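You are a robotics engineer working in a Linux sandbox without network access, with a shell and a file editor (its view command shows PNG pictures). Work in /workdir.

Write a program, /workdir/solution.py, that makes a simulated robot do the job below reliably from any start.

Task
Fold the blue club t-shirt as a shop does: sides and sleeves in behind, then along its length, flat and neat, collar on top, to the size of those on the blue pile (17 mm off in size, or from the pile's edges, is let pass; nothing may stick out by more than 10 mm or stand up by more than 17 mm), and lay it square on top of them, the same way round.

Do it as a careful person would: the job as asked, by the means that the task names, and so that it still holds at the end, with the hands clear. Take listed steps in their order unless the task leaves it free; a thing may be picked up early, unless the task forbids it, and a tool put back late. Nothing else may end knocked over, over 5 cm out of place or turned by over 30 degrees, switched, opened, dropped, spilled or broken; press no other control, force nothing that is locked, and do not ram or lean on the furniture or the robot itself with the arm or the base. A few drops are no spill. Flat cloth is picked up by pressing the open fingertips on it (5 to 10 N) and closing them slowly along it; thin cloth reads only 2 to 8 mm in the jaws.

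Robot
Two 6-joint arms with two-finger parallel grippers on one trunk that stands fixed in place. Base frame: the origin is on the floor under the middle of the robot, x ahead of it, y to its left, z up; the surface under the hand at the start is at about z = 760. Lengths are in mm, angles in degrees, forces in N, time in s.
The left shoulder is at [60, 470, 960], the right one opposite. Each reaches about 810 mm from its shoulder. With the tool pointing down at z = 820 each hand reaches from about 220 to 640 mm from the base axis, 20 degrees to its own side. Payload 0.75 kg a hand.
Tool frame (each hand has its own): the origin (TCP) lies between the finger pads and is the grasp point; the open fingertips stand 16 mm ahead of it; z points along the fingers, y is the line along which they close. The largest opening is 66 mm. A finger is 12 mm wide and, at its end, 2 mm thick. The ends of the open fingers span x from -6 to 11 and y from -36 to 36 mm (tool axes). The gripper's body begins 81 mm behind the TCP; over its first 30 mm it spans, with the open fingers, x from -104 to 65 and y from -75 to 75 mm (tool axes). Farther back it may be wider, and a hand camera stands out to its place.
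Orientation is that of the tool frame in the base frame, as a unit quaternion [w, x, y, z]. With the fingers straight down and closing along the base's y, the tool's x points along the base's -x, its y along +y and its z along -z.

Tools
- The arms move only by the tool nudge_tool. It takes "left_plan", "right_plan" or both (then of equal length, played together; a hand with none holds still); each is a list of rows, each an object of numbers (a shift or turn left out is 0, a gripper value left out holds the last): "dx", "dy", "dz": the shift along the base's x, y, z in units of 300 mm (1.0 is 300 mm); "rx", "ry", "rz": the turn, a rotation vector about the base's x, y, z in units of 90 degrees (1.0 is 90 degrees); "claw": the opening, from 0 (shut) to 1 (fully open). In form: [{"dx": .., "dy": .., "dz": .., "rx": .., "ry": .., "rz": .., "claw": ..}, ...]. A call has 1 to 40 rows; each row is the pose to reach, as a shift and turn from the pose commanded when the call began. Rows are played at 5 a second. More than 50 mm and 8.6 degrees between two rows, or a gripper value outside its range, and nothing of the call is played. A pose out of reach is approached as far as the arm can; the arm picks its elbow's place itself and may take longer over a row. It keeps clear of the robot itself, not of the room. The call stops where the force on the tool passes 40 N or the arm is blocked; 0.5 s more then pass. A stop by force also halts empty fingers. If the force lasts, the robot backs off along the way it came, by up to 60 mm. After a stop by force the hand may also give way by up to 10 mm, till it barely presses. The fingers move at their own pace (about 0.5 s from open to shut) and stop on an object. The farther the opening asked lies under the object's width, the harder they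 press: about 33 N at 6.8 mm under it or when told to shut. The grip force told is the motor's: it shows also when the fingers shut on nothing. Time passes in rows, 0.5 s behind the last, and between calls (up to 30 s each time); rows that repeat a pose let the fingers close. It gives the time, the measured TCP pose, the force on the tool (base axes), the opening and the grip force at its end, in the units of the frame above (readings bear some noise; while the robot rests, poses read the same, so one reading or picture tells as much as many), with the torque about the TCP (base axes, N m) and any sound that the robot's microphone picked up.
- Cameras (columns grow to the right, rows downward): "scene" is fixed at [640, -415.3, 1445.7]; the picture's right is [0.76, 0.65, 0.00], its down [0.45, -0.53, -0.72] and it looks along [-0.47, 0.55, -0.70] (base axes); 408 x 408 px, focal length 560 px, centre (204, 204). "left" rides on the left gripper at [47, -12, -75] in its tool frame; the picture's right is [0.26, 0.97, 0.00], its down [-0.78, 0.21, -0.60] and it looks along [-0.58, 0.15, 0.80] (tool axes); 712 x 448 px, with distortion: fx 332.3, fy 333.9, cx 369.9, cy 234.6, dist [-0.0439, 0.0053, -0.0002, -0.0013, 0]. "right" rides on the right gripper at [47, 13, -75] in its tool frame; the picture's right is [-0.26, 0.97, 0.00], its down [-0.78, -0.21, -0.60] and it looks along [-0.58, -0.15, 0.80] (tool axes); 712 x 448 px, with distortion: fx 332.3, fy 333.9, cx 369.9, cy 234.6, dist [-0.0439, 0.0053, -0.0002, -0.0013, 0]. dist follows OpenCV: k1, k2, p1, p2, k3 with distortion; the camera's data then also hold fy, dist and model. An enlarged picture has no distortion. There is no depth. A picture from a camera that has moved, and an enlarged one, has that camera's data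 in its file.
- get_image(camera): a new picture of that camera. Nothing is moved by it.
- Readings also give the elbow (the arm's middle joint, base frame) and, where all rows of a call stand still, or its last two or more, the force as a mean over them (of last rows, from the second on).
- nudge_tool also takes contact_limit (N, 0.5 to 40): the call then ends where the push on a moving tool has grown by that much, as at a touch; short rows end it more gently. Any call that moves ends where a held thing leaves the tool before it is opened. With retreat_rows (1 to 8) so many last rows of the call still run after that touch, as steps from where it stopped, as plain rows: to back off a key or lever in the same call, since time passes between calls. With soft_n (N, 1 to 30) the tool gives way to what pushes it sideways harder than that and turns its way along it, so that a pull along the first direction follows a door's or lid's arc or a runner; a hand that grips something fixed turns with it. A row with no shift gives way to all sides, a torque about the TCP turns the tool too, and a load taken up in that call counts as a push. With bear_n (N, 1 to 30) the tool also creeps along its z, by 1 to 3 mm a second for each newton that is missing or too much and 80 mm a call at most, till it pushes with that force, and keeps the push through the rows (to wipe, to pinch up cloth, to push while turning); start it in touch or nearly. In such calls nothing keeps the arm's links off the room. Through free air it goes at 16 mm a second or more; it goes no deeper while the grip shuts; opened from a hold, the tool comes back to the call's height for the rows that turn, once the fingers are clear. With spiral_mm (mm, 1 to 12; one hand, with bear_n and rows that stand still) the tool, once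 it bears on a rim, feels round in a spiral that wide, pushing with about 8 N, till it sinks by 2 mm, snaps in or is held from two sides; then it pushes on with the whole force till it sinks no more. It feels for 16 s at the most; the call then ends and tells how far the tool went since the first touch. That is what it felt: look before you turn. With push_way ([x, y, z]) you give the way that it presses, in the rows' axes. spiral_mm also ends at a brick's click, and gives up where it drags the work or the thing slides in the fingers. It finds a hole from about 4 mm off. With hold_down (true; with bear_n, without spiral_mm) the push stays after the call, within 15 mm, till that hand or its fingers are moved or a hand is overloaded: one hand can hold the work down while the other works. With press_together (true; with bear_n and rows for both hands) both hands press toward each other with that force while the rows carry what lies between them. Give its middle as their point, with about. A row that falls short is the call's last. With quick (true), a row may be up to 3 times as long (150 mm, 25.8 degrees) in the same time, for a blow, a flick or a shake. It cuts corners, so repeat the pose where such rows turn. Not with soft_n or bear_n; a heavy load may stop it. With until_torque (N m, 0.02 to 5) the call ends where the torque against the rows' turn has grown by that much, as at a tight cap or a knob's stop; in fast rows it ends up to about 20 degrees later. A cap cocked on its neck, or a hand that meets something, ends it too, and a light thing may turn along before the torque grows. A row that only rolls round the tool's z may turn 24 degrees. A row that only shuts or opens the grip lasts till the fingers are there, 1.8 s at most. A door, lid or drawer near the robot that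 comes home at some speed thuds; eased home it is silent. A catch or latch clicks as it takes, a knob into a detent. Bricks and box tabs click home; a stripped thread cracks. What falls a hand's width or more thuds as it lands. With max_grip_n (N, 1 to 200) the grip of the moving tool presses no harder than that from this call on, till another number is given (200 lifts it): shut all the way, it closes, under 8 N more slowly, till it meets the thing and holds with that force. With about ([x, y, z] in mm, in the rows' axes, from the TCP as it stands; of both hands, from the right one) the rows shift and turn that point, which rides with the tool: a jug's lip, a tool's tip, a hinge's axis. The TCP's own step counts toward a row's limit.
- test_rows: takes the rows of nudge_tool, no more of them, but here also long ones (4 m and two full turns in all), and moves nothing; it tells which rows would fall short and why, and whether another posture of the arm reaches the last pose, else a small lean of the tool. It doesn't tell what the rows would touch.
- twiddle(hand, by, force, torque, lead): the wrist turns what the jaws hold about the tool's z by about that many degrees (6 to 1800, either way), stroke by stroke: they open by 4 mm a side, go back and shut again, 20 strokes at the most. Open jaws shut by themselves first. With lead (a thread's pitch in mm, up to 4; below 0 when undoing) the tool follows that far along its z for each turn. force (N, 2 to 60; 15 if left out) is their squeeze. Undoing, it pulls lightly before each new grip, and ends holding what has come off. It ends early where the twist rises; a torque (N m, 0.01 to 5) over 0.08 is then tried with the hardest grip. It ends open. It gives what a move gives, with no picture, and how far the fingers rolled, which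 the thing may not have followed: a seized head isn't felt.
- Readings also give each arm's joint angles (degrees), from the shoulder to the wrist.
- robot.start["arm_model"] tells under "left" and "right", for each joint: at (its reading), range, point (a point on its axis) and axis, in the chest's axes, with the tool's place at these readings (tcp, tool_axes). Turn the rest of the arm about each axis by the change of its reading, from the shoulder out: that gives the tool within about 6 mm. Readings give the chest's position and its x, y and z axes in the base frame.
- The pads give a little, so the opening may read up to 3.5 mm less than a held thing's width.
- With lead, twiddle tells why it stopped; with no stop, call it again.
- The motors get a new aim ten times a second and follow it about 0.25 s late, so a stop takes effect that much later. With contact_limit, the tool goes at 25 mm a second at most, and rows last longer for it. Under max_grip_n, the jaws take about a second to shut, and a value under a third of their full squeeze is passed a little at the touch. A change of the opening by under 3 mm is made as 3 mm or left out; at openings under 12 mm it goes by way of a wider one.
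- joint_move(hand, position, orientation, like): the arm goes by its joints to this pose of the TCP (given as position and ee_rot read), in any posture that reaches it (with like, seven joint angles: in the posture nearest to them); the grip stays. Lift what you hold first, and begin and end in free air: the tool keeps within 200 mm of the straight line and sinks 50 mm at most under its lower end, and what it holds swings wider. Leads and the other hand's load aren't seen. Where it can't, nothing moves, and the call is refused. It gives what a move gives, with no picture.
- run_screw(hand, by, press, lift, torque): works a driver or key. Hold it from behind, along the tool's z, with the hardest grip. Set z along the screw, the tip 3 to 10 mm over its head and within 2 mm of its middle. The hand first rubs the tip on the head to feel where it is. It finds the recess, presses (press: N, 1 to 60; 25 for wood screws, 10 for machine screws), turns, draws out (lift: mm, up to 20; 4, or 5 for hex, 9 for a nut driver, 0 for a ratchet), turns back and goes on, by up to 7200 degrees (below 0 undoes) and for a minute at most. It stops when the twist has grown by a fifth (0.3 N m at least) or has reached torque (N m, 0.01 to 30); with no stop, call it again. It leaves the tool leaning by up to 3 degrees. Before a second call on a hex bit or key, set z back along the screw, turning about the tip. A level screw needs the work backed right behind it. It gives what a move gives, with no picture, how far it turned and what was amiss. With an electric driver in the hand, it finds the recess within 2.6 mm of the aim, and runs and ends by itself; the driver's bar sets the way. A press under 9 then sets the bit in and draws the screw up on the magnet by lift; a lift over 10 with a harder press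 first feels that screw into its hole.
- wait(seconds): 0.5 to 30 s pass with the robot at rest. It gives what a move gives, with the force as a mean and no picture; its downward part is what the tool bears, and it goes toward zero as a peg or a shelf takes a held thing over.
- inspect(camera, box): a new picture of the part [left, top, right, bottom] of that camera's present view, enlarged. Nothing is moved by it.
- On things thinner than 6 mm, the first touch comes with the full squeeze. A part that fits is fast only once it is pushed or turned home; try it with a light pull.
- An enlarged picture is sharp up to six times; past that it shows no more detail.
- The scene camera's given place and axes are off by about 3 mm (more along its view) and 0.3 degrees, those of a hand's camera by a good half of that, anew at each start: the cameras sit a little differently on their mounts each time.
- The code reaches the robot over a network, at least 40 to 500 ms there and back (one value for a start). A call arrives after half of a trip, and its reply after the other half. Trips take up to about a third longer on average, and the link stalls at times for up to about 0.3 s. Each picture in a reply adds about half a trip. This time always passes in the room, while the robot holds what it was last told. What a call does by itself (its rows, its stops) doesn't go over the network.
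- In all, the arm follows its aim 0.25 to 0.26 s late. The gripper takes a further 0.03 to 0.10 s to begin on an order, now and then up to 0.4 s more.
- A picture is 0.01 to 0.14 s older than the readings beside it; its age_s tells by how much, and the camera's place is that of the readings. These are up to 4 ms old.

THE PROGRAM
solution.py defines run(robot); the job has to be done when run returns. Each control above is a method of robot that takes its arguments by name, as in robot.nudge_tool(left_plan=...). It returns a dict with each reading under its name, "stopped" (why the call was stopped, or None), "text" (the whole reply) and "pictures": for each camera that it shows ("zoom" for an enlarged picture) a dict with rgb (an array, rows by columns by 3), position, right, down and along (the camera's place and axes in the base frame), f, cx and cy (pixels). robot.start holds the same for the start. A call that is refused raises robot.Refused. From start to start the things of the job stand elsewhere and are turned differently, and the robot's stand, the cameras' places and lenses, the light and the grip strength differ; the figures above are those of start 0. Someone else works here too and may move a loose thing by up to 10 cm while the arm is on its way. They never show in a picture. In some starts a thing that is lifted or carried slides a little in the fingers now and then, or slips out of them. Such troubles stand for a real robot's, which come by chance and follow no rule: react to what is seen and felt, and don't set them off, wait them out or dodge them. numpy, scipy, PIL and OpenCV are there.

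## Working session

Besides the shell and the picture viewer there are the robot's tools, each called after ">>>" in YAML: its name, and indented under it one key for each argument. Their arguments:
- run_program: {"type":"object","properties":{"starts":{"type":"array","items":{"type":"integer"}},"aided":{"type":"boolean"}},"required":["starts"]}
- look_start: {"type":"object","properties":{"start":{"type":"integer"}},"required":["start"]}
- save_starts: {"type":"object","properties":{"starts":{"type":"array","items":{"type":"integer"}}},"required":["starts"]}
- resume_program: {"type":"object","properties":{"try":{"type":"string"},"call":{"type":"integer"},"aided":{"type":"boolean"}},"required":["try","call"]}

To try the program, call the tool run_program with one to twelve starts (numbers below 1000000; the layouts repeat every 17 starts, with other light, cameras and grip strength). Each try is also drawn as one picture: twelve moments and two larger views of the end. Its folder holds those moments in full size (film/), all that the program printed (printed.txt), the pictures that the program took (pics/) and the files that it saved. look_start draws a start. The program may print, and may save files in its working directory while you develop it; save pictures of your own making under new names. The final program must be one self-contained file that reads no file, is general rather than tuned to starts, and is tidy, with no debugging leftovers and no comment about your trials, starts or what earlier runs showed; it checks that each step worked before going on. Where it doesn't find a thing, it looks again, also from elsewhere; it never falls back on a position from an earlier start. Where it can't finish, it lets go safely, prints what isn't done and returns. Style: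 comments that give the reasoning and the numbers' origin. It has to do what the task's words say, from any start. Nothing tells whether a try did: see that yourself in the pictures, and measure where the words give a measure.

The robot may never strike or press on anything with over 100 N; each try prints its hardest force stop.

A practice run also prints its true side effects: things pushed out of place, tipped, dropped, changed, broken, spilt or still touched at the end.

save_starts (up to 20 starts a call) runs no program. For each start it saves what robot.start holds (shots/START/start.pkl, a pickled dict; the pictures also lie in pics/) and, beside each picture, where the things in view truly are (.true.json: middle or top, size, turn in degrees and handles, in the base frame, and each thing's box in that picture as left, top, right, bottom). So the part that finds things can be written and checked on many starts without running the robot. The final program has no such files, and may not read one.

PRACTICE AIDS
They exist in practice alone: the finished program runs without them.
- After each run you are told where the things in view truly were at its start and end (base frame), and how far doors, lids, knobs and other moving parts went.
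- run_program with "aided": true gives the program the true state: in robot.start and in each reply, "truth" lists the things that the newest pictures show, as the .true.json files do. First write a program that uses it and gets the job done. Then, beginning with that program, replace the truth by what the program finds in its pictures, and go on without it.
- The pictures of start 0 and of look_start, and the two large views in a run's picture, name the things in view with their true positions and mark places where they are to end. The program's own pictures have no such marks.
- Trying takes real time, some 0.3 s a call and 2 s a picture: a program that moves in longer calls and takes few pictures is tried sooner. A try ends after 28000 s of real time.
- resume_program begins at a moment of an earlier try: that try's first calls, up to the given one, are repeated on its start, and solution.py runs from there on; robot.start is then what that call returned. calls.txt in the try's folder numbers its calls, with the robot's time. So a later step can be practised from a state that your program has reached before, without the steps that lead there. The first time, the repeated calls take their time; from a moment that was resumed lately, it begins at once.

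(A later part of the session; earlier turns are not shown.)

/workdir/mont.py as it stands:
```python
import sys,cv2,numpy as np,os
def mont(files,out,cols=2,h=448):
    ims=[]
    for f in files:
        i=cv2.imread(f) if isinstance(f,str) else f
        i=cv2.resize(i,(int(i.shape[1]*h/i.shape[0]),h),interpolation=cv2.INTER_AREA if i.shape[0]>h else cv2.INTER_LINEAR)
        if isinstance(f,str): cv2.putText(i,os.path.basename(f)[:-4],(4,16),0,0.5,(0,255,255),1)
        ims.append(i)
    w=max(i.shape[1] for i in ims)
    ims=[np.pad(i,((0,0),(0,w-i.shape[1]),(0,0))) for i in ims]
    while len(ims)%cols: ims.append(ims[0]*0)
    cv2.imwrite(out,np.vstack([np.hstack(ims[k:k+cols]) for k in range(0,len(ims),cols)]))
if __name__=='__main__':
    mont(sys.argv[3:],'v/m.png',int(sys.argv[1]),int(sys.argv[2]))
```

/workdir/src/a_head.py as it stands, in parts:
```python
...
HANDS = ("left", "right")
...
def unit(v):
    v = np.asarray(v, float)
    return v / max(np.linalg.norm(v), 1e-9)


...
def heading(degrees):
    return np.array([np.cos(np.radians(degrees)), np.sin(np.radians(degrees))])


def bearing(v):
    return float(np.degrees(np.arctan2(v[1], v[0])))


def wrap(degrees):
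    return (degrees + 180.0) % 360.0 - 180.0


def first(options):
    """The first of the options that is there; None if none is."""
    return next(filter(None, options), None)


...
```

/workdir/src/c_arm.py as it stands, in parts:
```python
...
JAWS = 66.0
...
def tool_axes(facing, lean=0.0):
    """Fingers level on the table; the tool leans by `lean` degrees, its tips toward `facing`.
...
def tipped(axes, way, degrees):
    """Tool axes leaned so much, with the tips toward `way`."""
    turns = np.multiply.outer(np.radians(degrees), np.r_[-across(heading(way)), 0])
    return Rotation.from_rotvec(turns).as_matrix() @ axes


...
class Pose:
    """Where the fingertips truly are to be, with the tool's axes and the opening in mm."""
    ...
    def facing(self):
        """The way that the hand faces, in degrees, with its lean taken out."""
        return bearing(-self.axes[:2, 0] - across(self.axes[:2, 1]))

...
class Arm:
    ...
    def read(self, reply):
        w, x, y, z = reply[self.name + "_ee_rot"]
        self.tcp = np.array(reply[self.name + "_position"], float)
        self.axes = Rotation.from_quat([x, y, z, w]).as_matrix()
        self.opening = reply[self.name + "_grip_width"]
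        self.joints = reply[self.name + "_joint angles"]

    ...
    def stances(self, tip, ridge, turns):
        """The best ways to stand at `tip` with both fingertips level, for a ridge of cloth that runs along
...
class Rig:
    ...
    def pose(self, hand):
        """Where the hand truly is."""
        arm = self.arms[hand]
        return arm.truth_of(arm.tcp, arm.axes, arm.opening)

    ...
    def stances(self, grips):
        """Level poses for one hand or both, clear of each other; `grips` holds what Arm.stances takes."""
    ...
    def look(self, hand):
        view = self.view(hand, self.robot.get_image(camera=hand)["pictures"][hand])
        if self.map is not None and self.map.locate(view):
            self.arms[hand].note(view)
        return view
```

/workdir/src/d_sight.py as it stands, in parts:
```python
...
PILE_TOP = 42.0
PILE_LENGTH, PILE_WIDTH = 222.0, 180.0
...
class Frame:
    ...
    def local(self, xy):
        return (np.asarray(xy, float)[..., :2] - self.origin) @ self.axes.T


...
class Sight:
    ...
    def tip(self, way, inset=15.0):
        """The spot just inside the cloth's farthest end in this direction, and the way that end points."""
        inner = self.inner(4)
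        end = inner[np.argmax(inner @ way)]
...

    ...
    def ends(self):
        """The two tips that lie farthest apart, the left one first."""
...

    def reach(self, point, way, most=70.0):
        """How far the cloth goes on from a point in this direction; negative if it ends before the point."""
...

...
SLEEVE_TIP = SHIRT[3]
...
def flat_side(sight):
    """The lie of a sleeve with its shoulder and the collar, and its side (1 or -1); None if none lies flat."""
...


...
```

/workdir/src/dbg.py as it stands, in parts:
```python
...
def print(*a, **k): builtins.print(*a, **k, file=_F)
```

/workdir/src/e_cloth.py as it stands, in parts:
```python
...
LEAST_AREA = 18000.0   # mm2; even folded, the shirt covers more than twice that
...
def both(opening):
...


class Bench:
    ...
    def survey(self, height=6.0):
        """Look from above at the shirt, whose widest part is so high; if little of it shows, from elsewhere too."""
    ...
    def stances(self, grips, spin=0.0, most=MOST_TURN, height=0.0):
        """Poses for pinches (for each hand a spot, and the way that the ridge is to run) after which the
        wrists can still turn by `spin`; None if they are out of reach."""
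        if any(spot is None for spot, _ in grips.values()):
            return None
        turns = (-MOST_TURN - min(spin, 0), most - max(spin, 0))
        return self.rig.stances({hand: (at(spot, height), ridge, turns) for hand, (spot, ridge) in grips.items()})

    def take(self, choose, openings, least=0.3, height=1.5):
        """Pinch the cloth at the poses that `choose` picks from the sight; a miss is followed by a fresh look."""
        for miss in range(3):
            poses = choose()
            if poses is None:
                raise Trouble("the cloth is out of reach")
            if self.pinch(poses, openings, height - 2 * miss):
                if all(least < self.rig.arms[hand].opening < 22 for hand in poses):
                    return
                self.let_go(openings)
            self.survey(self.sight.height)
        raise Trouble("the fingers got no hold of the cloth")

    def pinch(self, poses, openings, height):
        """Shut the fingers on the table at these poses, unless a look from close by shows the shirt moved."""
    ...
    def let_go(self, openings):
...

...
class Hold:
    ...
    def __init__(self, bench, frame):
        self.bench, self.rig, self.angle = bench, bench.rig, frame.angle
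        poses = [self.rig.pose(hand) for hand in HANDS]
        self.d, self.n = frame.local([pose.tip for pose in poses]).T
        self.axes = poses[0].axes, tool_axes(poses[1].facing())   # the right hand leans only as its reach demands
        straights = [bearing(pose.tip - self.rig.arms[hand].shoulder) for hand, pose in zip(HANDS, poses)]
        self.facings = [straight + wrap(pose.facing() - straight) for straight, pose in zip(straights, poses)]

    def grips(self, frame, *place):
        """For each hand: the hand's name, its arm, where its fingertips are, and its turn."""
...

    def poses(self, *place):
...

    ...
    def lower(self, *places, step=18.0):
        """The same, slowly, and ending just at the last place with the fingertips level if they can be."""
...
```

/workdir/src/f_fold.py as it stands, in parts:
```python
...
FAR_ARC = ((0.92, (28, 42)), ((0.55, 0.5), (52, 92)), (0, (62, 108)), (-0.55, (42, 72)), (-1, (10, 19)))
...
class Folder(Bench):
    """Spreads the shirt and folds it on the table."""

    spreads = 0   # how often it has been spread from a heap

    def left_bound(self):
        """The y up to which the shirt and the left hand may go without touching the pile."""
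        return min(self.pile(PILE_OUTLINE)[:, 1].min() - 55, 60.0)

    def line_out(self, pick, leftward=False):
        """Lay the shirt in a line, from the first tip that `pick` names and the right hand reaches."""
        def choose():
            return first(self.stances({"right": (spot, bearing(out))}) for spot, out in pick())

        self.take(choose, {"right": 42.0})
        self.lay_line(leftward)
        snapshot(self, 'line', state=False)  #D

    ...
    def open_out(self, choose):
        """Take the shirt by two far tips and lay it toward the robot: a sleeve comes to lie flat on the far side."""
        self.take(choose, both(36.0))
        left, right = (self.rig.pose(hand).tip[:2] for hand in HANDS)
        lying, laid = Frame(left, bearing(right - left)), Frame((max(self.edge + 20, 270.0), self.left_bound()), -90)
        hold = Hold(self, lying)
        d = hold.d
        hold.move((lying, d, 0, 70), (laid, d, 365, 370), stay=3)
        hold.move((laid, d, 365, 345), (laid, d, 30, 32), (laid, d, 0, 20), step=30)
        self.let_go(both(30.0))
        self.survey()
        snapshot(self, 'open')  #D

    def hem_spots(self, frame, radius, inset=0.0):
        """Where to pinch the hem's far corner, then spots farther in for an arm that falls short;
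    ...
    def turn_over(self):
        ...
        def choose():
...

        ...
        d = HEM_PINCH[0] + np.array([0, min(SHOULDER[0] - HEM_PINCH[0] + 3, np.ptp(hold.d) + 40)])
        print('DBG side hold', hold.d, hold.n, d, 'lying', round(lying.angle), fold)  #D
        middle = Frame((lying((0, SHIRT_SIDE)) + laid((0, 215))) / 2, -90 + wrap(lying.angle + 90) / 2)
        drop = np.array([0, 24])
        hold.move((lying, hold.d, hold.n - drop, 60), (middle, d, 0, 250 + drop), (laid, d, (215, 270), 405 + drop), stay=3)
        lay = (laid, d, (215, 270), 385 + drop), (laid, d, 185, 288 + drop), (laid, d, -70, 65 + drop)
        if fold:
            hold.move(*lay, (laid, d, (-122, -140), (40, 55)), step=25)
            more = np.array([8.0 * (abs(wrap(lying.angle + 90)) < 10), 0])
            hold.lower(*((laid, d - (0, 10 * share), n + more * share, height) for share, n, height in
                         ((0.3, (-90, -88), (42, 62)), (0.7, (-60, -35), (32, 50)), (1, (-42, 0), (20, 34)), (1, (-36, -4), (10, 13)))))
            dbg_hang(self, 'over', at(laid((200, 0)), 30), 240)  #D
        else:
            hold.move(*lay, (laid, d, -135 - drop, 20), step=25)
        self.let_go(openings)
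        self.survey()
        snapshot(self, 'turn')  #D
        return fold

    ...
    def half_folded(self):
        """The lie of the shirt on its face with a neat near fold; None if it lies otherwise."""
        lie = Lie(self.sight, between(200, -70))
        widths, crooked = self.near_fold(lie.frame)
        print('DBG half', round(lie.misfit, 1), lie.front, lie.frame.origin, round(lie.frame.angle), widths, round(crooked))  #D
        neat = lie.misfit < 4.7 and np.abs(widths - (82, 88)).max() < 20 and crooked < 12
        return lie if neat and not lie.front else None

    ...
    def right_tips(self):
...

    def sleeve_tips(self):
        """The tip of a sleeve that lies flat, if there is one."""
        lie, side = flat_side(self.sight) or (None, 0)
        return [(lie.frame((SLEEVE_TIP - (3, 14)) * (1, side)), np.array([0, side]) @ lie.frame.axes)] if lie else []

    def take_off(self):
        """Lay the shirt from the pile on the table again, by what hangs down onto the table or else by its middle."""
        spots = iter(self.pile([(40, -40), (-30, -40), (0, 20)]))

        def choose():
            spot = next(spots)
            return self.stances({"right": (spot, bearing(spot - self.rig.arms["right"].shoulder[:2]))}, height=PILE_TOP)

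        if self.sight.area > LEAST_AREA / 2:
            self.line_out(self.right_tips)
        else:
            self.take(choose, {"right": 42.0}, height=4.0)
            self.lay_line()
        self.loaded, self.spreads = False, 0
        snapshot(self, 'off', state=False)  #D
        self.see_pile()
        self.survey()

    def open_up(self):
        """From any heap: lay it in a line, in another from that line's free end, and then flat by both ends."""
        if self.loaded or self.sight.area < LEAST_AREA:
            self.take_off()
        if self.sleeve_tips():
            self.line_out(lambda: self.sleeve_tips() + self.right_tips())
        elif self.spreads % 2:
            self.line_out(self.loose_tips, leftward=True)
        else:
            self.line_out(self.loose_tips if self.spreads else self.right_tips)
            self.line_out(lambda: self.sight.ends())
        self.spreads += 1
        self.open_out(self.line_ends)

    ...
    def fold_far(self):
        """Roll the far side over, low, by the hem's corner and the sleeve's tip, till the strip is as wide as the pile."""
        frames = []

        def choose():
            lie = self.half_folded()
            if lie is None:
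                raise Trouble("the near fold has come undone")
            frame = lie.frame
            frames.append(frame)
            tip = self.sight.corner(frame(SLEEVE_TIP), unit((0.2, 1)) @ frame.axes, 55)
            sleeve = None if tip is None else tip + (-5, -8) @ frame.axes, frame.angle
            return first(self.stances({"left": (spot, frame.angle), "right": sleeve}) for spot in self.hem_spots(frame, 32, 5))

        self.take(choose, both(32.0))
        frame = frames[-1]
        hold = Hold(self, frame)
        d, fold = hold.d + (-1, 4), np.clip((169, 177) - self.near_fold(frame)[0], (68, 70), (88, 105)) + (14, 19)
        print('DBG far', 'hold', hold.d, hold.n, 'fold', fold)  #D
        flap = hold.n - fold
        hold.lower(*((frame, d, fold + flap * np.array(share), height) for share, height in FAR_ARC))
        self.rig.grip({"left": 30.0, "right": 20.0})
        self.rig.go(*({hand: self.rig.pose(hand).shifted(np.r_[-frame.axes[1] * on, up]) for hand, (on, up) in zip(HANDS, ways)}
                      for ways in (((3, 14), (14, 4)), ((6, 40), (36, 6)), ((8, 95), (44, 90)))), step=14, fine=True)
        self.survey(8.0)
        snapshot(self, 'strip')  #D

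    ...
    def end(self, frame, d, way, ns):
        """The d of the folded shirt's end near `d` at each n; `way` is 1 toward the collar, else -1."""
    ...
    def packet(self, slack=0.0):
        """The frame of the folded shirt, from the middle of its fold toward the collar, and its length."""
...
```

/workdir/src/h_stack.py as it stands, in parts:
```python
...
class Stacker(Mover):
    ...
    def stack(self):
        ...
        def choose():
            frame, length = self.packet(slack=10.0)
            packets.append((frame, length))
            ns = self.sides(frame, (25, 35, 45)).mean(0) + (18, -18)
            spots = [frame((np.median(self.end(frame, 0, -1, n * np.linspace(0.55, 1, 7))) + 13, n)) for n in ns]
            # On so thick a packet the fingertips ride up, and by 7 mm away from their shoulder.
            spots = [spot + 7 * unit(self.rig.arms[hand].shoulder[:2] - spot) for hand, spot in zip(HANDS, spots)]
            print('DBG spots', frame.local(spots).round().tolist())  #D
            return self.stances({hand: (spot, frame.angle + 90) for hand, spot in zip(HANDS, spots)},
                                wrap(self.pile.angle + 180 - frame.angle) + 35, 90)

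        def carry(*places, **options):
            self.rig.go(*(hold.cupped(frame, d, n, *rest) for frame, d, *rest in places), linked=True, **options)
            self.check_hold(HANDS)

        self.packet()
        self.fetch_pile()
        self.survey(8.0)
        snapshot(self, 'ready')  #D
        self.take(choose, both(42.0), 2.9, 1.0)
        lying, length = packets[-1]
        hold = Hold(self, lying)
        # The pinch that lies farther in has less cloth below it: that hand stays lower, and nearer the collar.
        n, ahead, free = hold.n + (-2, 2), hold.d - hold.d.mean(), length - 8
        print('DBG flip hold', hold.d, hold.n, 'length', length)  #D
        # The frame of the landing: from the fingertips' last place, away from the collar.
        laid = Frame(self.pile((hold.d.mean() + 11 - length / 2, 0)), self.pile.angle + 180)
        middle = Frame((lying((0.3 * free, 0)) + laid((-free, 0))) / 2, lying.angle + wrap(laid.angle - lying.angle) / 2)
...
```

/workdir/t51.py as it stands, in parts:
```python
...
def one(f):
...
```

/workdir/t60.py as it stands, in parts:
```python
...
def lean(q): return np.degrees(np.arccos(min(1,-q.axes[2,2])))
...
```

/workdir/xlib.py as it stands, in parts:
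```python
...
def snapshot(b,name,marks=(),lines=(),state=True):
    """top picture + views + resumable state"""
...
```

```bash
cd /workdir && sed -n 14,185p src/c_arm.py; cat src/dbg.py; cat xlib.py
```

```text
# Friction holds the three big joints still while their aim is within this much of them.
PLAY = np.radians([0.27, 0.62, 0.55])
UPPER_ARM_KINK = 11.3   # the line shoulder-elbow leans this much more than the shoulder joint reads


def tool_axes(facing, lean=0.0):
    """Fingers level on the table; the tool leans by `lean` degrees, its tips toward `facing`.

    The hand camera looks toward `facing` too, and the fingers close across it.
    """
    angles = np.stack(np.broadcast_arrays(facing, np.negative(lean)), -1)
    return Rotation.from_euler("ZY", angles, degrees=True).as_matrix() * (-1, 1, -1)


def tipped(axes, way, degrees):
    """Tool axes leaned so much, with the tips toward `way`."""
    turns = np.multiply.outer(np.radians(degrees), np.r_[-across(heading(way)), 0])
    return Rotation.from_rotvec(turns).as_matrix() @ axes


def gaps(left_tip, left_axes, right_tip, right_axes):
    """The gap between the hands for each pair from two stacks of tool axes, by the plane that parts them best."""
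    left, right = (WAYS @ (tip[:, None] + axes @ HAND.T) for tip, axes in ((left_tip, left_axes), (right_tip, right_axes)))
    return (right.min(2) - left.max(2)[:, None]).max(2)


class Pose:
    """Where the fingertips truly are to be, with the tool's axes and the opening in mm."""

    def __init__(self, tip, axes, opening=None):
        self.tip, self.axes, self.opening = np.array(tip, float), axes, opening

    def shifted(self, by, opening=None):
        return Pose(self.tip + by, self.axes, opening)

    def facing(self):
        """The way that the hand faces, in degrees, with its lean taken out."""
        return bearing(-self.axes[:2, 0] - across(self.axes[:2, 1]))

    def steps_to(self, other, step, turn):
        angle = np.degrees(norm(rotvec(other.axes @ self.axes.T)))
        return int(np.ceil(max(1, norm(other.tip - self.tip) / step, angle / turn)))

    def toward(self, other, share):
        turn = rot(rotvec(other.axes @ self.axes.T) * share)
        opening = other.opening
        if opening is not None and self.opening is not None:
            opening = self.opening + (opening - self.opening) * share
        return Pose(self.tip + (other.tip - self.tip) * share, turn @ self.axes, opening)


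class Arm:
    """One arm's geometry, and the gap between its readings and the truth."""

    def __init__(self, name, start):
        self.name = name
        model = start["arm_model"][name]
        points = np.array(model["point"]) + start["chest position"]
        self.shoulder = points[1]
        self.upper, self.fore = norm(points[3] - points[1]), norm(points[5] - points[3])
        self.hand = norm(np.array(model["tcp"]) + start["chest position"] - points[5])
        self.most_shoulder, self.most_bend = model["range"][1][1], model["range"][5][1]
        self.sightings = []
        self.moves = 0
        self.unsure = False                    # of the aim, after a move that has fallen short
        self.pile = None                       # the frame of the one thing that stands in the way
        self.read(start)
        self.aim = Pose(self.tcp, self.axes)   # the robot's aim, as a reading
        self.strain = np.zeros(3)              # where in its play each big joint rests
        self.offset = np.zeros(6)              # the usual gap from reading to aim, play apart
        self.rest = np.zeros(6)                # that gap after the last move

    def read(self, reply):
        w, x, y, z = reply[self.name + "_ee_rot"]
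        self.tcp = np.array(reply[self.name + "_position"], float)
        self.axes = Rotation.from_quat([x, y, z, w]).as_matrix()
        self.opening = reply[self.name + "_grip_width"]
        self.joints = reply[self.name + "_joint angles"]

    def jacobian(self, tcp, axes):
        """How the tool moves and turns with each of the six joints, elbow up."""
        wrist = tcp - axes[:, 2] * self.hand
        out = unit(wrist - self.shoulder)
        span = min(norm(wrist - self.shoulder), self.upper + self.fore - 0.1)
        pitch = unit([-out[1], out[0], 0.0])
        along = (self.upper ** 2 - self.fore ** 2 + span ** 2) / (2 * span)
        elbow = self.shoulder + out * along + np.cross(out, pitch) * np.sqrt(self.upper ** 2 - along ** 2)
        forearm = unit(wrist - elbow)
        bend = np.cross(forearm, axes[:, 2])
        bend = unit(bend * np.sign(bend @ pitch + 0.3 * norm(bend)) + 0.05 * pitch)
        points = np.array([self.shoulder, self.shoulder, elbow, wrist, wrist, wrist])
        directions = np.array([UP, pitch, pitch, forearm, bend, axes[:, 2]])
        return np.vstack([np.cross(directions, tcp - points).T, directions.T])

    def aims_for(self, readings, offset):
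        """Aims that bring the tool to these readings: each joint is led on by its play."""
        aims, last = [], self.tcp - self.axes[:, 2] * self.hand
        for pose in readings:
            jacobian = self.jacobian(pose.tip, pose.axes)[:, :3]
            wrist = pose.tip - pose.axes[:, 2] * self.hand
            levers = jacobian[:3] + np.cross(jacobian[3:].T, wrist - pose.tip).T
            turns = np.linalg.solve(levers.T @ levers + 10.0 ** 2 * np.eye(3), levers.T @ (wrist - last))
            moving = np.abs(turns) * np.linalg.norm(levers, axis=0) > 0.7
            self.strain = np.where(moving, PLAY * np.sign(turns), self.strain)
            lead = jacobian @ self.strain + offset
            aims.append(Pose(pose.tip + lead[:3], rot(lead[3:]) @ pose.axes, pose.opening))
            last = wrist
        return aims

    def likely_aim(self, stopped):
        """The robot's aim after a move that has ended early; a stop puts it back at the tool."""
        lead = (self.jacobian(self.tcp, self.axes)[:, :3] @ self.strain + self.offset) * (not stopped)
        return Pose(self.tcp + lead[:3], rot(lead[3:]) @ self.axes)

    def arrived(self, aim, offset, trust):
        """Learn from where a move has ended."""
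        self.moves += 1
        self.aim = aim
        jacobian = self.jacobian(self.tcp, self.axes)
        gap = np.r_[aim.tip - self.tcp, rotvec(aim.axes @ self.axes.T)]
        self.offset = self.offset + trust * (gap - jacobian[:, :3] @ self.strain - self.offset)
        self.strain = np.clip(np.linalg.lstsq(jacobian, gap - offset, rcond=None)[0][:3], -PLAY, PLAY)
        self.rest = gap - jacobian[:, :3] @ self.strain

    def carried(self, pose, shift):
        """The pose shifted a little by the big joints alone, so that the wrist's play stays out of it."""
        jacobian = self.jacobian(self.tcp, self.axes)[:, :3]
        levers = jacobian[:3] + np.cross(jacobian[3:].T, self.axes @ TIP).T
        turns = np.linalg.solve(levers.T @ levers + 30.0 ** 2 * np.eye(3), levers.T @ shift)
        return Pose(pose.tip + levers @ turns, rot(jacobian[3:] @ turns) @ pose.axes)

    def note(self, view):
        """Learn from a located picture how far the tool is from its reading."""
        turn = view.axes @ view.told_axes.T
        shift = view.place + turn @ (self.tcp - view.told_place) - self.tcp
        scale = np.array([2.0] * 3 + [0.012] * 3)   # how well a picture tells it (mm, radians)
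        rows = self.jacobian(self.tcp, self.axes) / scale[:, None]
        self.sightings.append((self.tcp, self.moves, rows.T @ rows, rows.T @ (np.r_[shift, rotvec(turn)] / scale)))

    def error(self, tcp, axes):
        """Shift and turn from reading to truth, as joint offsets fitted to near and recent sightings."""
        if not self.sightings:
            return np.zeros(6)
        places, moves, normals, sides = map(np.array, zip(*self.sightings[-40:]))
        weights = (0.5 + np.linalg.norm(places - tcp, axis=1) / 100 + 0.3 * np.minimum(self.moves - moves, 3)) ** -2
        offsets = np.linalg.solve(np.eye(6) / 0.04 ** 2 + np.tensordot(weights, normals, 1), weights @ sides)
        return self.jacobian(tcp, axes) @ offsets

    def truth_of(self, tcp, axes, opening=None):
        error = self.error(tcp, axes)
        axes = rot(error[3:]) @ axes
        return Pose(tcp + error[:3] + axes @ TIP, axes, opening)

    def reading_for(self, pose):
        """The reading at which the tool truly has this pose."""
        tcp = pose.tip - pose.axes @ TIP
        error = self.error(tcp, pose.axes)
        error = self.error(tcp - error[:3], rot(-error[3:]) @ pose.axes)
        return tcp - error[:3], rot(-error[3:]) @ pose.axes

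    def spare(self, tip, axes):
        """Degrees (or mm of clearance) left to the nearest limit, for a stack of tool axes."""
        error = self.error(tip - axes[0] @ TIP, axes[0])
        told_tcp, told_axes = tip - error[:3] - axes @ TIP, rot(-error[3:]) @ axes   # the robot's limits go by its readings
        pointing = told_axes[:, :, 2]
        wrist = told_tcp - pointing * self.hand - self.shoulder
        span, radius = np.linalg.norm(wrist, axis=1), np.linalg.norm(wrist[:, :2], axis=1)
        cosine = (self.upper ** 2 - self.fore ** 2 + span ** 2) / (2 * span * self.upper)
        upper = np.arctan2(radius, wrist[:, 2]) - np.arccos(np.minimum(cosine, 1))
        elbow = self.upper * np.c_[wrist[:, :2] * (np.sin(upper) / radius)[:, None], np.cos(upper)]
        forearm = (wrist - elbow) / self.fore
        pitch = np.c_[-wrist[:, 1], wrist[:, 0], 0 * radius] / radius[:, None]

import pickle, time, os
np.set_printoptions(precision=1, suppress=True, linewidth=160)
_LOG = dict(n=0, t0=time.time(), truth=None, clock=0)
class Spy:
    def __init__(s, robot):
        s._r = robot; s.start = robot.start; s.Refused = robot.Refused; s.calls = 0
        _LOG['truth'] = robot.start.get('truth')
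    def __getattr__(s, name):
        fn = getattr(s._r, name)
        def call(**kw):
            t = time.time(); r = fn(**kw); s.calls += 1; _LOG['calls'] = _LOG.get('calls', 0) + 1
            if r.get('truth'): _LOG['truth'] = r['truth'] + [t for t in _LOG['truth'] or [] if t['name'] not in [u['name'] for u in r['truth']]]
            if 'left_position' in r:
                _LOG['clock'] = r['clock']
                hs = [h for h in HANDS if h + '_plan' in kw] or HANDS
                extra = [l for l in r['text'].split('\n') if not l.startswith(('left_', 'right_', 'chest', 'clock', 'left joints', 'right joints'))]
                opts = {k: v for k, v in kw.items() if not k.endswith('_plan')}
                print(f"   #{_LOG['calls']} t={r['clock']} real={time.time()-t:.0f} n={len(kw.get(hs[0]+'_plan', []))} {opts or ''}",
                      *[f"{h[0]}:{r[h+'_position']} w={r[h+'_grip_width']} F={r[h+'_ft_force']}" for h in hs], ' | '.join(extra)[:260], *([r[h+'_joint angles'] for h in hs] if 'out of reach' in r['text'] else []))
            return r
        return call
def shirt_truth():
    for t in _LOG['truth'] or []:
        if t['name'].startswith('blue'): return t
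def save_state(name, obj):
    pickle.dump((obj, _LOG.get('calls', 0)), open(name + '.pkl', 'wb'))
def save_top(name, views, marks=(), height=0.0):
    im, _ = top_view(views, height)
    im = np.ascontiguousarray(im[..., ::-1])
    for k, p in enumerate(marks):
        c = tuple(np.int32(np.round(to_cells(p))))
        cv2.circle(im, c, 3, [(0,255,0),(0,255,255),(255,0,255),(255,255,0),(255,255,255)][k % 5], -1)
    im = np.ascontiguousarray(im[::-1, ::-1])
    for y in range(-700, 700, 100): cv2.putText(im, str(y), (int(999 - (y + 810) / CELL) - 12, 515), 0, 0.35, (255, 255, 255), 1)
    for x in range(200, 900, 100): cv2.putText(im, str(x), (200, int(519 - (x - 150) / CELL) + 4), 0, 0.35, (255, 255, 255), 1)
    cv2.imwrite(name + '.png', im[40:, 195:930])

def dump_rig(rig, name='state', **extra):
    d = dict(sum=rig.map.sum, weight=rig.map.weight, model=_LOG['model'], calls=_LOG.get('calls', 0), extra=extra,
             arms={h: dict(a.__dict__, aim=a.aim.__dict__) for h, a in rig.arms.items()})
    pickle.dump(d, open(name + '.pkl', 'wb')); print('state', name, 'after call', d['calls'])
def new_rig(robot, path=None):
    robot = Spy(robot)
    if path is None:
        _LOG['model'] = {k: robot.start[k] for k in ('arm_model', 'chest position')}
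        return Rig(robot)
    d = pickle.load(open(path, 'rb'))
    _LOG['model'] = d['model']; _LOG['calls'] = d['calls']
    st = dict(robot.start)
    if 'left_position' not in st: st = dict(robot.wait(seconds=0.5))
    st.update(d['model']); robot.start = st
    rig = Rig(robot)
    rig.map = TableMap.__new__(TableMap); rig.map.sum, rig.map.weight = d['sum'], d['weight']
    for h, a in d['arms'].items():
        if isinstance(a, dict): rig.arms[h].__dict__.update(a); rig.arms[h].aim = Pose(**a['aim'])
        else: rig.arms[h].sightings, rig.arms[h].moves, rig.arms[h].aim = a[0], a[1], Pose(*a[2])
    rig.extra = d['extra']
    return rig
def dump_views(name, views, **extra):
    pickle.dump(([v.__dict__ for v in views], _LOG['truth'], extra), open(name + '.views', 'wb'))
def start_no():
    import re
    m = re.search(r'start(\d+)', os.getcwd()); return int(m.group(1)) if m else -1
import builtins
_F = open('log.txt', 'a', buffering=1) if os.path.basename(os.getcwd()) != 'workdir' else None
def print(*a, **k): builtins.print(*a, **k, file=_F)
def pile_truth():
    T=sorted([t for t in _LOG['truth'] or [] if t['name'].startswith('folded')],key=lambda t:-t['centre'][2])
    return [(np.array(t['centre'][:2]),t['yaw']+90,t['tilt'],t['centre'][2]) for t in T]
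def snapshot(b,name,marks=(),lines=(),state=True):
    """top picture + views + resumable state"""
    s=b.sight; t=shirt_truth(); name='%04d_%s'%(_LOG['clock'],name)
    tm=(t['own_corners']+[t['neck']]) if t else []
    if t: print(name,'truth',np.array(tm).tolist(),'top',t['top_z'],'open',t['lies_open'])
    im,_=top_view(s.views,6); im=np.ascontiguousarray(im[...,::-1])
    for c in cv2.findContours(s.cloth.astype(np.uint8),cv2.RETR_EXTERNAL,cv2.CHAIN_APPROX_SIMPLE)[0]: cv2.polylines(im,[c],True,(0,255,255),1)
    for l in lines: cv2.polylines(im,[np.int32(np.round(to_cells(np.array(l))))],True,(255,0,255),1)
    for k,p in enumerate(tm): cv2.circle(im,tuple(np.int32(np.round(to_cells(np.array(p))))),3,[(0,255,0),(0,255,255),(255,0,255),(255,255,0),(255,255,255)][k%5],-1)
    for p in marks: cv2.drawMarker(im,tuple(np.int32(np.round(to_cells(np.array(p))))),(0,0,255),cv2.MARKER_CROSS,9,2)
    r0=int((b.edge-70-150)/CELL); im=np.ascontiguousarray(im[r0:r0+400,110:760][::-1,::-1])
    cv2.putText(im,f"{start_no()} {name} e={b.edge:.0f} t={_LOG['clock']:.0f}",(4,392),0,0.6,(0,255,255),1)
    cv2.imwrite(name+'.png',im)
    dump_views(name,s.views,edge=b.edge,pile=(b.pile.origin,b.pile.angle))
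    if state:
        rig=b.rig
        d=dict(sum=rig.map.sum,weight=rig.map.weight,model=_LOG['model'],calls=_LOG.get('calls',0),edge=b.edge,more=dict(loaded=b.loaded,home=b.home,spreads=b.spreads),pile=(b.pile.origin,b.pile.angle),views=[v.__dict__ for v in s.views],truth=_LOG['truth'],
               arms={h:dict(a.__dict__,aim=a.aim.__dict__,pile=None) for h,a in rig.arms.items()})
        pickle.dump(d,open(name+'.pkl','wb')); print('state',name,'after call',d['calls'])
def new_bench(robot,path=None,cls=None):
    robot=Spy(robot); cls=cls or Bench
    if path is None:
        _LOG['model']={k:robot.start[k] for k in ('arm_model','chest position')}
        b=cls(robot); b.look_round(); return b
    d=pickle.load(open(path,'rb')); _LOG['model']=d['model']; _LOG['calls']=d['calls']; _LOG['truth']=d['truth']
    st=dict(robot.start)
    if 'left_position' not in st: st=dict(robot.wait(seconds=0.5))
    st.update(d['model']); robot.start=st
    b=cls.__new__(cls); b.rig=rig=Rig(robot); b.edge=d['edge']; b.loaded=False; b.__dict__.update(d.get('more',{})); _LOG['clock']=rig.clock=st['clock']
    rig.map=TableMap.__new__(TableMap); rig.map.sum,rig.map.weight=d['sum'],d['weight']
    for h,a in d['arms'].items(): rig.arms[h].__dict__.update(a); rig.arms[h].aim=Pose(**a['aim'])
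    b.set_pile(Frame(*d['pile'])); V=[]
    for x in d['views']: v=View.__new__(View); v.__dict__.update(x); V.append(v)
    b.sight=Sight(V,b.pile)
    return b
def zoom(b,name,p,half=230):
    v=View(b.rig.robot.start['pictures']['scene'],'scene') if 'scene' in b.rig.robot.start.get('pictures',{}) else View(b.rig.robot.get_image(camera='scene')['pictures']['scene'],'scene')
    c=v.project(np.array(p,float)); r=half*560/norm(np.array(p)-v.place)
    c=np.clip(c,r,408-r) if r<204 else np.array([204,204]); r=min(r,204)
    im=b.rig.robot.inspect(camera='scene',box=[int(c[0]-r),int(c[1]-r),int(c[0]+r),int(c[1]+r)])['pictures']['zoom']['rgb']
    im=np.ascontiguousarray(np.asarray(im)[...,::-1]); cv2.putText(im,f"{start_no()} {name}",(4,im.shape[0]-8),0,0.8,(0,255,255),2); cv2.imwrite('z_'+name+'.png',im)
def dbg_hang(b,name,p=None,half=170):
    if p is None: p=np.mean([b.rig.pose(h).tip for h in HANDS],0); p[2]=(p[2]+TABLE_Z+20)/2
    name='%04d_%s'%(_LOG['clock'],name); zoom(b,name,p,half)
    t=shirt_truth()
    if t: print(name,'own',np.array(t['own_corners']+[t['neck']]).astype(int).tolist(),'top',t['top_z'],'w',[b.rig.arms[h].opening for h in HANDS])
def dbg_trouble(e):
    print('TROUBLE t=%d'%_LOG['clock'],repr(e))
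    if not isinstance(e,Trouble):
        import traceback; print(traceback.format_exc())
def shirt_report(b,name):
    t=shirt_truth()
    if not t: return
    F=Frame(*pile_truth()[0][:2])
    print(name,'pile',pile_truth(),'seen',pose_of(b.pile),'home',b.home); print(name,'corners',F.local(np.array(t['corners'])).round().tolist(),'own',F.local(np.array(t['own_corners'])).round().tolist(),'neck',F.local(np.array(t['neck'])),'top',t['top_z']-802)
def exam_report(b,V):
    name='%04d_exam'%_LOG['clock']; dump_views(name,V,edge=b.edge,pile=(b.pile.origin,b.pile.angle)); F=b.pile; top=-1
    try:
        S=Stacked(V,F); top=S.height
        print('EXAM',name,'reach',S.reach,'tags',S.tags,'h',S.height,'cork',S.cork,'askew',S.askew and round(S.askew,1),'far',[round(S.farthest(w)) for w in SIDES],'located',[int(v.located) for v in V])
    except Trouble as e: print('EXAM',name,e)
    t=shirt_truth(); shirt_report(b,name)
    if t: F=Frame(*pile_truth()[0][:2]); top=t['top_z']-802
    im,_=top_view(V[:2],62); im=np.ascontiguousarray(im[...,::-1])
    M=np.float32([to_cells(F((150,150))),to_cells(F((150,-150))),to_cells(F((-150,150)))])
    im=cv2.warpAffine(im,cv2.getAffineTransform(M,np.float32([(0,0),(450,0),(0,450)])),(450,450),flags=cv2.INTER_CUBIC)
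    cv2.rectangle(im,(int(1.5*(150-94.5)),int(1.5*(150-114.5))),(int(1.5*(150+94.5)),int(1.5*(150+114.5))),(0,255,255),1)
    cv2.putText(im,f"{start_no()} {name} top={top:.0f}",(4,442),0,0.6,(0,255,255),2)
    c=at(b.pile.origin,55); R=[]
    for v in (V[2],V[4]):
        a=unit(c-v.place); r=unit(np.cross(a,UP)); dn=np.cross(a,r); X,Y=np.meshgrid(np.linspace(-170,170,450),np.linspace(-85,85,225))
        R.append(cv2.remap(v.rgb,np.float32(v.project(c+X[...,None]*r+Y[...,None]*dn)),None,cv2.INTER_CUBIC)[...,::-1])
    cv2.imwrite(name+'.png',np.hstack([im,np.vstack(R)]))
    if len(V)==5 and b.rig.map is not None: snapshot(b,'onpile')
```

```bash
cd /workdir && grep -l percentile t6*.py t7*.py 2>/dev/null; ls -t t*.py | head -4; cat $(ls -t t*.py | head -1); cat st.sh res.sh
```

```text
t66.py
t67.py
t68.py
t67.py
t66.py
t65.py
import re,glob,sys
import numpy as np
for d in sorted(glob.glob('runs/%s_start*'%sys.argv[1])):
    s=''
    for l in open(d+'/log.txt'):
        if l.startswith(('DBG landed','DBG pushed')): s+=' L' if 'landed' in l else ' p'
        if '_off truth' in l: s+=' off'
        if re.match(r'(DBG|home|\d+_exam) pile [\[N]',l):
            t=re.findall(r'array\(\[ *([-\d.]+), +([-\d.]+)\]\), (?:np.float64\()?([-\d.]+)',l)
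            if len(t)==2:
                t=np.array(t,float); a=np.radians(t[0,2]); v=t[1,:2]-t[0,:2]
                x=' (%d,%d,%d)'%(v@[np.cos(a),np.sin(a)],v@[-np.sin(a),np.cos(a)],t[1,2]-t[0,2])
                if not s.endswith(x): s+=x
    print(d[5:],s)
#!/bin/bash
cd /workdir; date; for d in $(ls -d runs/$1_start* | sort -V); do echo "${d#runs/}: $(grep -h '^[a-z0-9_]* truth\|^TROUBLE\|^EXAM\|^Not done\|^home corners' $d/log.txt | grep -v onpile | sed 's/ truth.*//; s/ corners.*//; s/^EXAM //; s/ reach.*//; s/^TROUBLE t=[0-9]* Trouble//; s/^0*//' | cut -c1-90 | tr '\n' ' ')"; echo; done
#!/bin/bash
# ./res.sh RUN...: results of experiment runs
cd /workdir; F=""; for r in "$@"; do for d in runs/${r}_*; do echo "== $d"; grep -E "^EXAM|_exam corners|TROUBLE|DBG landed|DBG close" $d/log.txt | sed -E 's/np.float64\(([0-9]+)\.[0-9]+\)/\1/g; s/array//g; s/located.*//' | cut -c1-230; tail -n 3 $d/printed.txt; F="$F $(ls $d/*_exam.png | head -1)"; done; done; python3 mont.py 2 450 $F; date
```

```bash
cd /workdir && cat t67.py; cat t63.py
```

```text
exec(open('off.py').read())
O=pickle.load(open('v/opens.pkl','rb'))
M={7,13,17,18,22,23,24,28,31,59,5,14,33,21,41,63}
S=[]
for k,(f,cloth,seen,blue,C,edge,im,last) in enumerate(O):
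    s=Sight.__new__(Sight); s.cloth=cloth; s.points=GRID_XY[cloth].astype(float); s.depth=depth_in(cloth); S.append(s)
for ang in (45,50,55,60):
    R=[]
    for k,s in enumerate(S):
        if k in M: continue
        C=O[k][4]; best=[]
        for side in (1,-1):
            way=heading(ang*side); spot,out=s.tip(way)
            corner=np.array([np.percentile(s.points[:,0],2),side*(side*s.points[:,1]).max()])
            best.append(((spot-corner)@way,spot))
        sc,spot=max(best,key=lambda b:b[0]); d=np.linalg.norm(C-spot,axis=1)
        R.append((round(sc),k,'S' if d[2:4].min()<32 and d[:2].min()>d[2:4].min() else 's' if d[2:4].min()<85 and d[:2].min()>d[2:4].min() else 'H' if d[:2].min()<45 else '?'))
    print(ang,' '.join('%d:%s%d'%(a,c,b) for a,b,c in sorted(R)[::-1]))
import re,glob,sys,collections
import numpy as np
from ast import literal_eval
R=collections.defaultdict(list)
def name(c,p):
    d=np.linalg.norm(c[:,:2]-p,axis=1); k=int(np.argmin(d)); return ('H0','H1','S1','S0','N')[k]+('' if d[k]<45 else '~' if d[k]<90 else '?')
for d in sorted(glob.glob('runs/05[0678]_start*')):
    L=open(d+'/log.txt').read().split('\n'); ev=[]; last=None; held=None
    for l in L:
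        m=re.match(r'(\d+)_(\w+) truth (\[\[.*\]\])',l)
        if l.startswith('   #'): last=l
        if l.startswith('DBG pinch'): held={h:np.array(literal_eval(p))[:2] for h,p in re.findall(r'([lr]):(\[.*?\])',last)}; tr=ev[-1][2] if ev else None
        if m: ev.append((int(m.group(1)),m.group(2),np.array(literal_eval(m.group(3)))))
        if m and m.group(2) in('line','open','off'):
            c=ev[-1][2]; lastmove=None
            if m.group(2)=='open':
                y=c[:4,1]; x=c[:4,0]; near=x<x.min()+60
                ev[-1]+=(name(tr,held['l'])+'-'+name(tr,held['r']),)
            else: ev[-1]+=(name(tr,held['r']) if tr is not None else '..',)
    s=''
    for i,e in enumerate(ev):
        if e[1] in('line','off'): s+=' '+e[3]+'>'
        elif e[1]=='open':
            nxt=ev[i+1][1] if i+1<len(ev) else 'end'
            s+=' [%s]%s'%(e[3],{'turn':' OK','open':' T','line':' x |','end':' end'}.get(nxt,' '+nxt))
        elif e[1]=='turn': s+=' t'
        elif e[1]=='strip': s+=' STRIP'
    print(d[5:8],d[-2:],s)
```

```bash
cd /workdir && cat > ed1.py <<'EOF'
import re
def sub(path, old, new, count=1):
    s=open(path).read()
    assert s.count(old)>=1, (path, old[:60])
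    assert count!=1 or s.count(old)==1, (path, 'many', old[:60])
    open(path,'w').write(s.replace(old,new))
E,F,H,C='src/e_cloth.py','src/f_fold.py','src/h_stack.py','src/c_arm.py'
# 1. pile guard
sub(E,'''        wrists can still turn by `spin`; None if they are out of reach."""
        if any(spot is None for spot, _ in grips.values()):
            return None
''','''        wrists can still turn by `spin`; None if they are out of reach, or if an open finger would meet the pile."""
        for spot, _ in grips.values():
            if spot is None or height < PILE_TOP and np.all(np.abs(self.pile.local(spot)) < np.array([PILE_LENGTH, PILE_WIDTH]) / 2 + 30):
                return None
''')
# 2. take
sub(E,'''        """Pinch the cloth at the poses that `choose` picks from the sight; a miss is followed by a fresh look."""
''','''        """Pinch the cloth at the poses that `choose` picks from the sight, so that the jaws read over `least`.

        A miss is followed by a fresh look, and by a lower and wider pinch of which less is asked.
        """
''')
sub(E,'''            if self.pinch(poses, openings, height - 2 * miss):
                if all(least < self.rig.arms[hand].opening < 22 for hand in poses):
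''','''            if self.pinch(poses, {hand: min(opening + 4 * miss, JAWS) for hand, opening in openings.items()}, height - 2 * miss):
                if all(max(least - 1.5 * miss, 0.3) < self.rig.arms[hand].opening < 22 for hand in poses):
''')
# 3. stack pinch
sub(C,'''    def steps_to(self, other, step, turn):''','''    def lean(self):
        """By how many degrees the fingers lean toward the way that the hand faces."""
        return bearing((-self.axes[2, 2], self.axes[:2, 2] @ heading(self.facing())))

    def steps_to(self, other, step, turn):''')
sub(E,'''        self.axes = poses[0].axes, tool_axes(poses[1].facing())   # the right hand leans only as its reach demands
''','''        # With level fingertips; the right hand leans only as its reach demands.
        self.axes = tool_axes(poses[0].facing(), poses[0].lean()), tool_axes(poses[1].facing())
''')
sub(H,'''            spots = [frame((np.median(self.end(frame, 0, -1, n * np.linspace(0.55, 1, 7))) + 13, n)) for n in ns]
            # On so thick a packet the fingertips ride up, and by 7 mm away from their shoulder.
            spots = [spot + 7 * unit(self.rig.arms[hand].shoulder[:2] - spot) for hand, spot in zip(HANDS, spots)]
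''','''            bite = 11 + 3 * len(packets)   # 14 mm in from the fold, and more after a miss
            spots = [frame((np.median(self.end(frame, 0, -1, n * np.linspace(0.55, 1, 7))) + bite, n)) for n in ns]
            # On so thick a packet the fingertips ride up, and some millimetres away from their shoulder.
            spots = [spot + 3 * unit(self.rig.arms[hand].shoulder[:2] - spot) for hand, spot in zip(HANDS, spots)]
''')
sub(H,'''            return self.stances({hand: (spot, frame.angle + 90) for hand, spot in zip(HANDS, spots)},
                                wrap(self.pile.angle + 180 - frame.angle) + 35, 90)
''','''            poses = self.stances({hand: (spot, frame.angle + 90) for hand, spot in zip(HANDS, spots)},
                                 wrap(self.pile.angle + 180 - frame.angle) + 35, 90)
            # The inner finger stands on the packet. Rolled by 10 degrees, the outer one is 7 mm lower and catches all layers.
            return poses and {hand: Pose(pose.tip, tipped(pose.axes, frame.angle, 10)) for hand, pose in poses.items()}
''')
sub(H,"self.take(choose, both(42.0), 2.9, 1.0)","self.take(choose, both(42.0), least=4.5, height=-1.5)")
# 4. far fold
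sub(F,'''            more = np.array([8.0 * (abs(wrap(lying.angle + 90)) < 10), 0])
            hold.lower(*((laid, d - (0, 10 * share), n + more * share, height) for share, n, height in
''','''            hold.lower(*((laid, d - (0, 10 * share), n, height) for share, n, height in
''')
sub(F,"neat = lie.misfit < 4.7 and np.abs(widths - (82, 88)).max() < 20 and crooked < 12","neat = lie.misfit < 5.0 and np.all(np.abs(widths - (91, 88)) < (16, 20)) and crooked < 12")
sub(F,"(68, 70), (88, 105))","(66, 70), (73, 105))")
sub(F,'''        hold.lower(*((frame, d, fold + flap * np.array(share), height) for share, height in FAR_ARC))
''','''        hold.lower(*((frame, d, fold + flap * np.array(share), height * np.array([min(flap[0] / 62, 1), 1])) for share, height in FAR_ARC))
''')
# 5. open_up
sub(F,'''    spreads = 0   # how often it has been spread from a heap
''','''    shape = "heap"   # what the shirt was last: a "heap", "spread" or "folded"
''')
sub(F,'''        def choose():
            return first(self.stances({"right": (spot, bearing(out))}) for spot, out in pick())

        self.take(choose, {"right": 42.0})
''','''        self.take(lambda: self.right_stance(pick()), {"right": 42.0})
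''')
sub(F,'''    def line_out(self, pick, leftward=False):''','''    def right_stance(self, tips):
        return first(self.stances({"right": (spot, bearing(out))}) for spot, out in tips)

    def line_out(self, pick, leftward=False):''')
sub(F,'''        self.let_go(both(30.0))
        self.survey()
        snapshot(self, 'open')  #D
''','''        self.let_go(both(30.0))
        self.shape = "spread"
        self.survey()
        snapshot(self, 'open')  #D
''')
sub(F,'''        """The tip of a sleeve that lies flat, if there is one."""
        lie, side = flat_side(self.sight) or (None, 0)
        return [(lie.frame((SLEEVE_TIP - (3, 14)) * (1, side)), np.array([0, side]) @ lie.frame.axes)] if lie else []
''','''        """The tip of a sleeve that lies flat, or that stands out at the side of the spread shirt; else none."""
        lie, side = flat_side(self.sight) or (None, 0)
        if lie:
            return [(lie.frame((SLEEVE_TIP - (3, 14)) * (1, side)), np.array([0, side]) @ lie.frame.axes)]
        # The spread shirt is a triangle with 45 degree flanks, and the corners that were held at its near end.
        x, y = self.sight.points.T
        flanks = [(heading(45 * side), np.array([np.percentile(x, 2), side * (side * y).max()])) for side in (1, -1)]
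        out, way = max((((self.sight.tip(way)[0] - corner) @ way, way) for way, corner in flanks), key=lambda flank: flank[0])
        print('DBG flank', round(out), way)  #D
        return [self.sight.tip(way)] if self.shape == "spread" and out > 36 else []
''')
sub(F,'''        if self.sight.area > LEAST_AREA / 2:
            self.line_out(self.right_tips)''','''        if self.sight.area > LEAST_AREA / 2 and self.right_stance(self.right_tips()):
            self.line_out(self.right_tips)''')
sub(F,'''        self.loaded, self.spreads = False, 0
''','''        self.loaded, self.shape = False, "folded"
''')
sub(F,'''        elif self.spreads % 2:
            self.line_out(self.loose_tips, leftward=True)
        else:
            self.line_out(self.loose_tips if self.spreads else self.right_tips)
            self.line_out(lambda: self.sight.ends())
        self.spreads += 1
''','''        elif self.shape == "spread":
            self.line_out(self.loose_tips, leftward=True)
        else:
            self.line_out(self.right_tips)
            self.line_out(lambda: self.sight.ends(), leftward=self.shape == "folded")
''')
sub(F,'''        self.take(choose, both(32.0))
        frame = frames[-1]
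''','''        self.take(choose, both(32.0))
        self.shape = "folded"
        frame = frames[-1]
''')
sub('xlib.py',"spreads=b.spreads","shape=b.shape")
EOF
python3 ed1.py && ./mk.sh && sed -n 1,60p fake.py && cat t51.py
```

```text
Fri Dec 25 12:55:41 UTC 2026
# offline: a perfect robot, to check paths
exec(open('off.py').read())
exec(open('src/dbg.py').read().split('import builtins')[0]); exec(open('xlib.py').read())
class Fake:
    Refused=ZeroDivisionError
        d=pickle.load(open(path,'rb')); s.st={'clock':0,'text':'','stopped':None}
        for h in HANDS:
            a=d['arms'][h]; s.put(h,a['tcp'],a['axes'],66)
        s.start=dict(s.st); s.rows=0
    def put(s,h,p,ax,w):
        x,y,z,q=Rotation.from_matrix(ax).as_quat(); s.st.update({h+'_position':np.round(p,1).tolist(),h+'_ee_rot':[q,x,y,z],h+'_grip_width':w,h+'_joint angles':[0]*7,h+'_ft_force':0})
    def nudge_tool(s,**k):
        worst={}; T={}
        for h in HANDS:
            if h+'_plan' in k:
                a=B.rig.arms[h]; T[h]=[]
                for r in k[h+'_plan']:
                    p=a.aim.tip+300*np.array([r['dx'],r['dy'],r['dz']]); ax=rot(np.array([r['rx'],r['ry'],r['rz']])*np.pi/2)@a.aim.axes
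                    T[h].append((p+ax@TIP,ax)); worst[h]=min(worst.get(h,99),round(float(a.spare(p+ax@TIP,ax[None])[0]),1))
                w=r.get('claw'); s.put(h,p,ax,s.st[h+'_grip_width'] if w is None else max(w*66,3))
        g=min(gaps(l[0],l[1][None],r[0],r[1][None])[0,0] for l,r in zip(T['left'],T['right'])) if len(T)==2 else 999
        n=len(next(iter(T.values()))); s.st['clock']+=0.2*n+0.7
        s.st['text']='spare %s gap %d '%(worst,g)+' '.join('%s f%d l%d'%(h[0],Pose(*T[h][-1]).facing(),np.degrees(np.arccos(min(1,-T[h][-1][1][2,2])))) for h in T)
        return dict(s.st)
def fake(path):
    global B,PLAY,dbg_hang,snapshot,dump_views,exam_report,shirt_report
    PLAY=PLAY*0; dump_views=dbg_hang=snapshot=exam_report=shirt_report=lambda *a,**k:None
    B=b=new_bench(Fake(path),path,Stacker)
    for a in b.rig.arms.values(): a.sightings=[]; a.offset=a.rest=np.zeros(6); a.strain=np.zeros(3); a.aim=Pose(a.tcp,a.axes)
    b.rig.look=lambda h:b.sight.views[0]; Sight.agrees=lambda *a:True
    b.survey=lambda *a:b.rig.go(outlook(OVER_SHIRT,0.9*max(0.0,b.edge-240)))
    b.look=lambda h:[]; b.see_pile=lambda:b.rig.go({'left':b.rig.arms['left'].gaze(at(b.pile.origin,42),-40,-15,420)})
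    return b
exec(open('fake.py').read())
import builtins,io
from multiprocessing import Pool
def one(f):
    global print
    L=[]; print=lambda *a,**k:L.append(' '.join(map(str,a)))
    b=fake(f); b.fetch_pile=lambda:None; b.packet_=b.packet; b.packet=lambda slack=0:b.packet_(30)
    try: b.stack()
    except Trouble as e: return str(e)
    k=[i for i,l in enumerate(L) if 'flip hold' in l][0]
    return str(pose_of(b.pile).round())+' '+' | '.join(re.sub(r"[{}']|left|right|:",'',l[l.index('spare'):]) for l in L[k:] if 'spare' in l and 'n=1 ' not in l)
J=sorted(glob.glob('runs/056_*/*_ready.pkl'))
for j,r in zip(J,Pool(2).map(one,J)): builtins.print(j[14:17],r)
```

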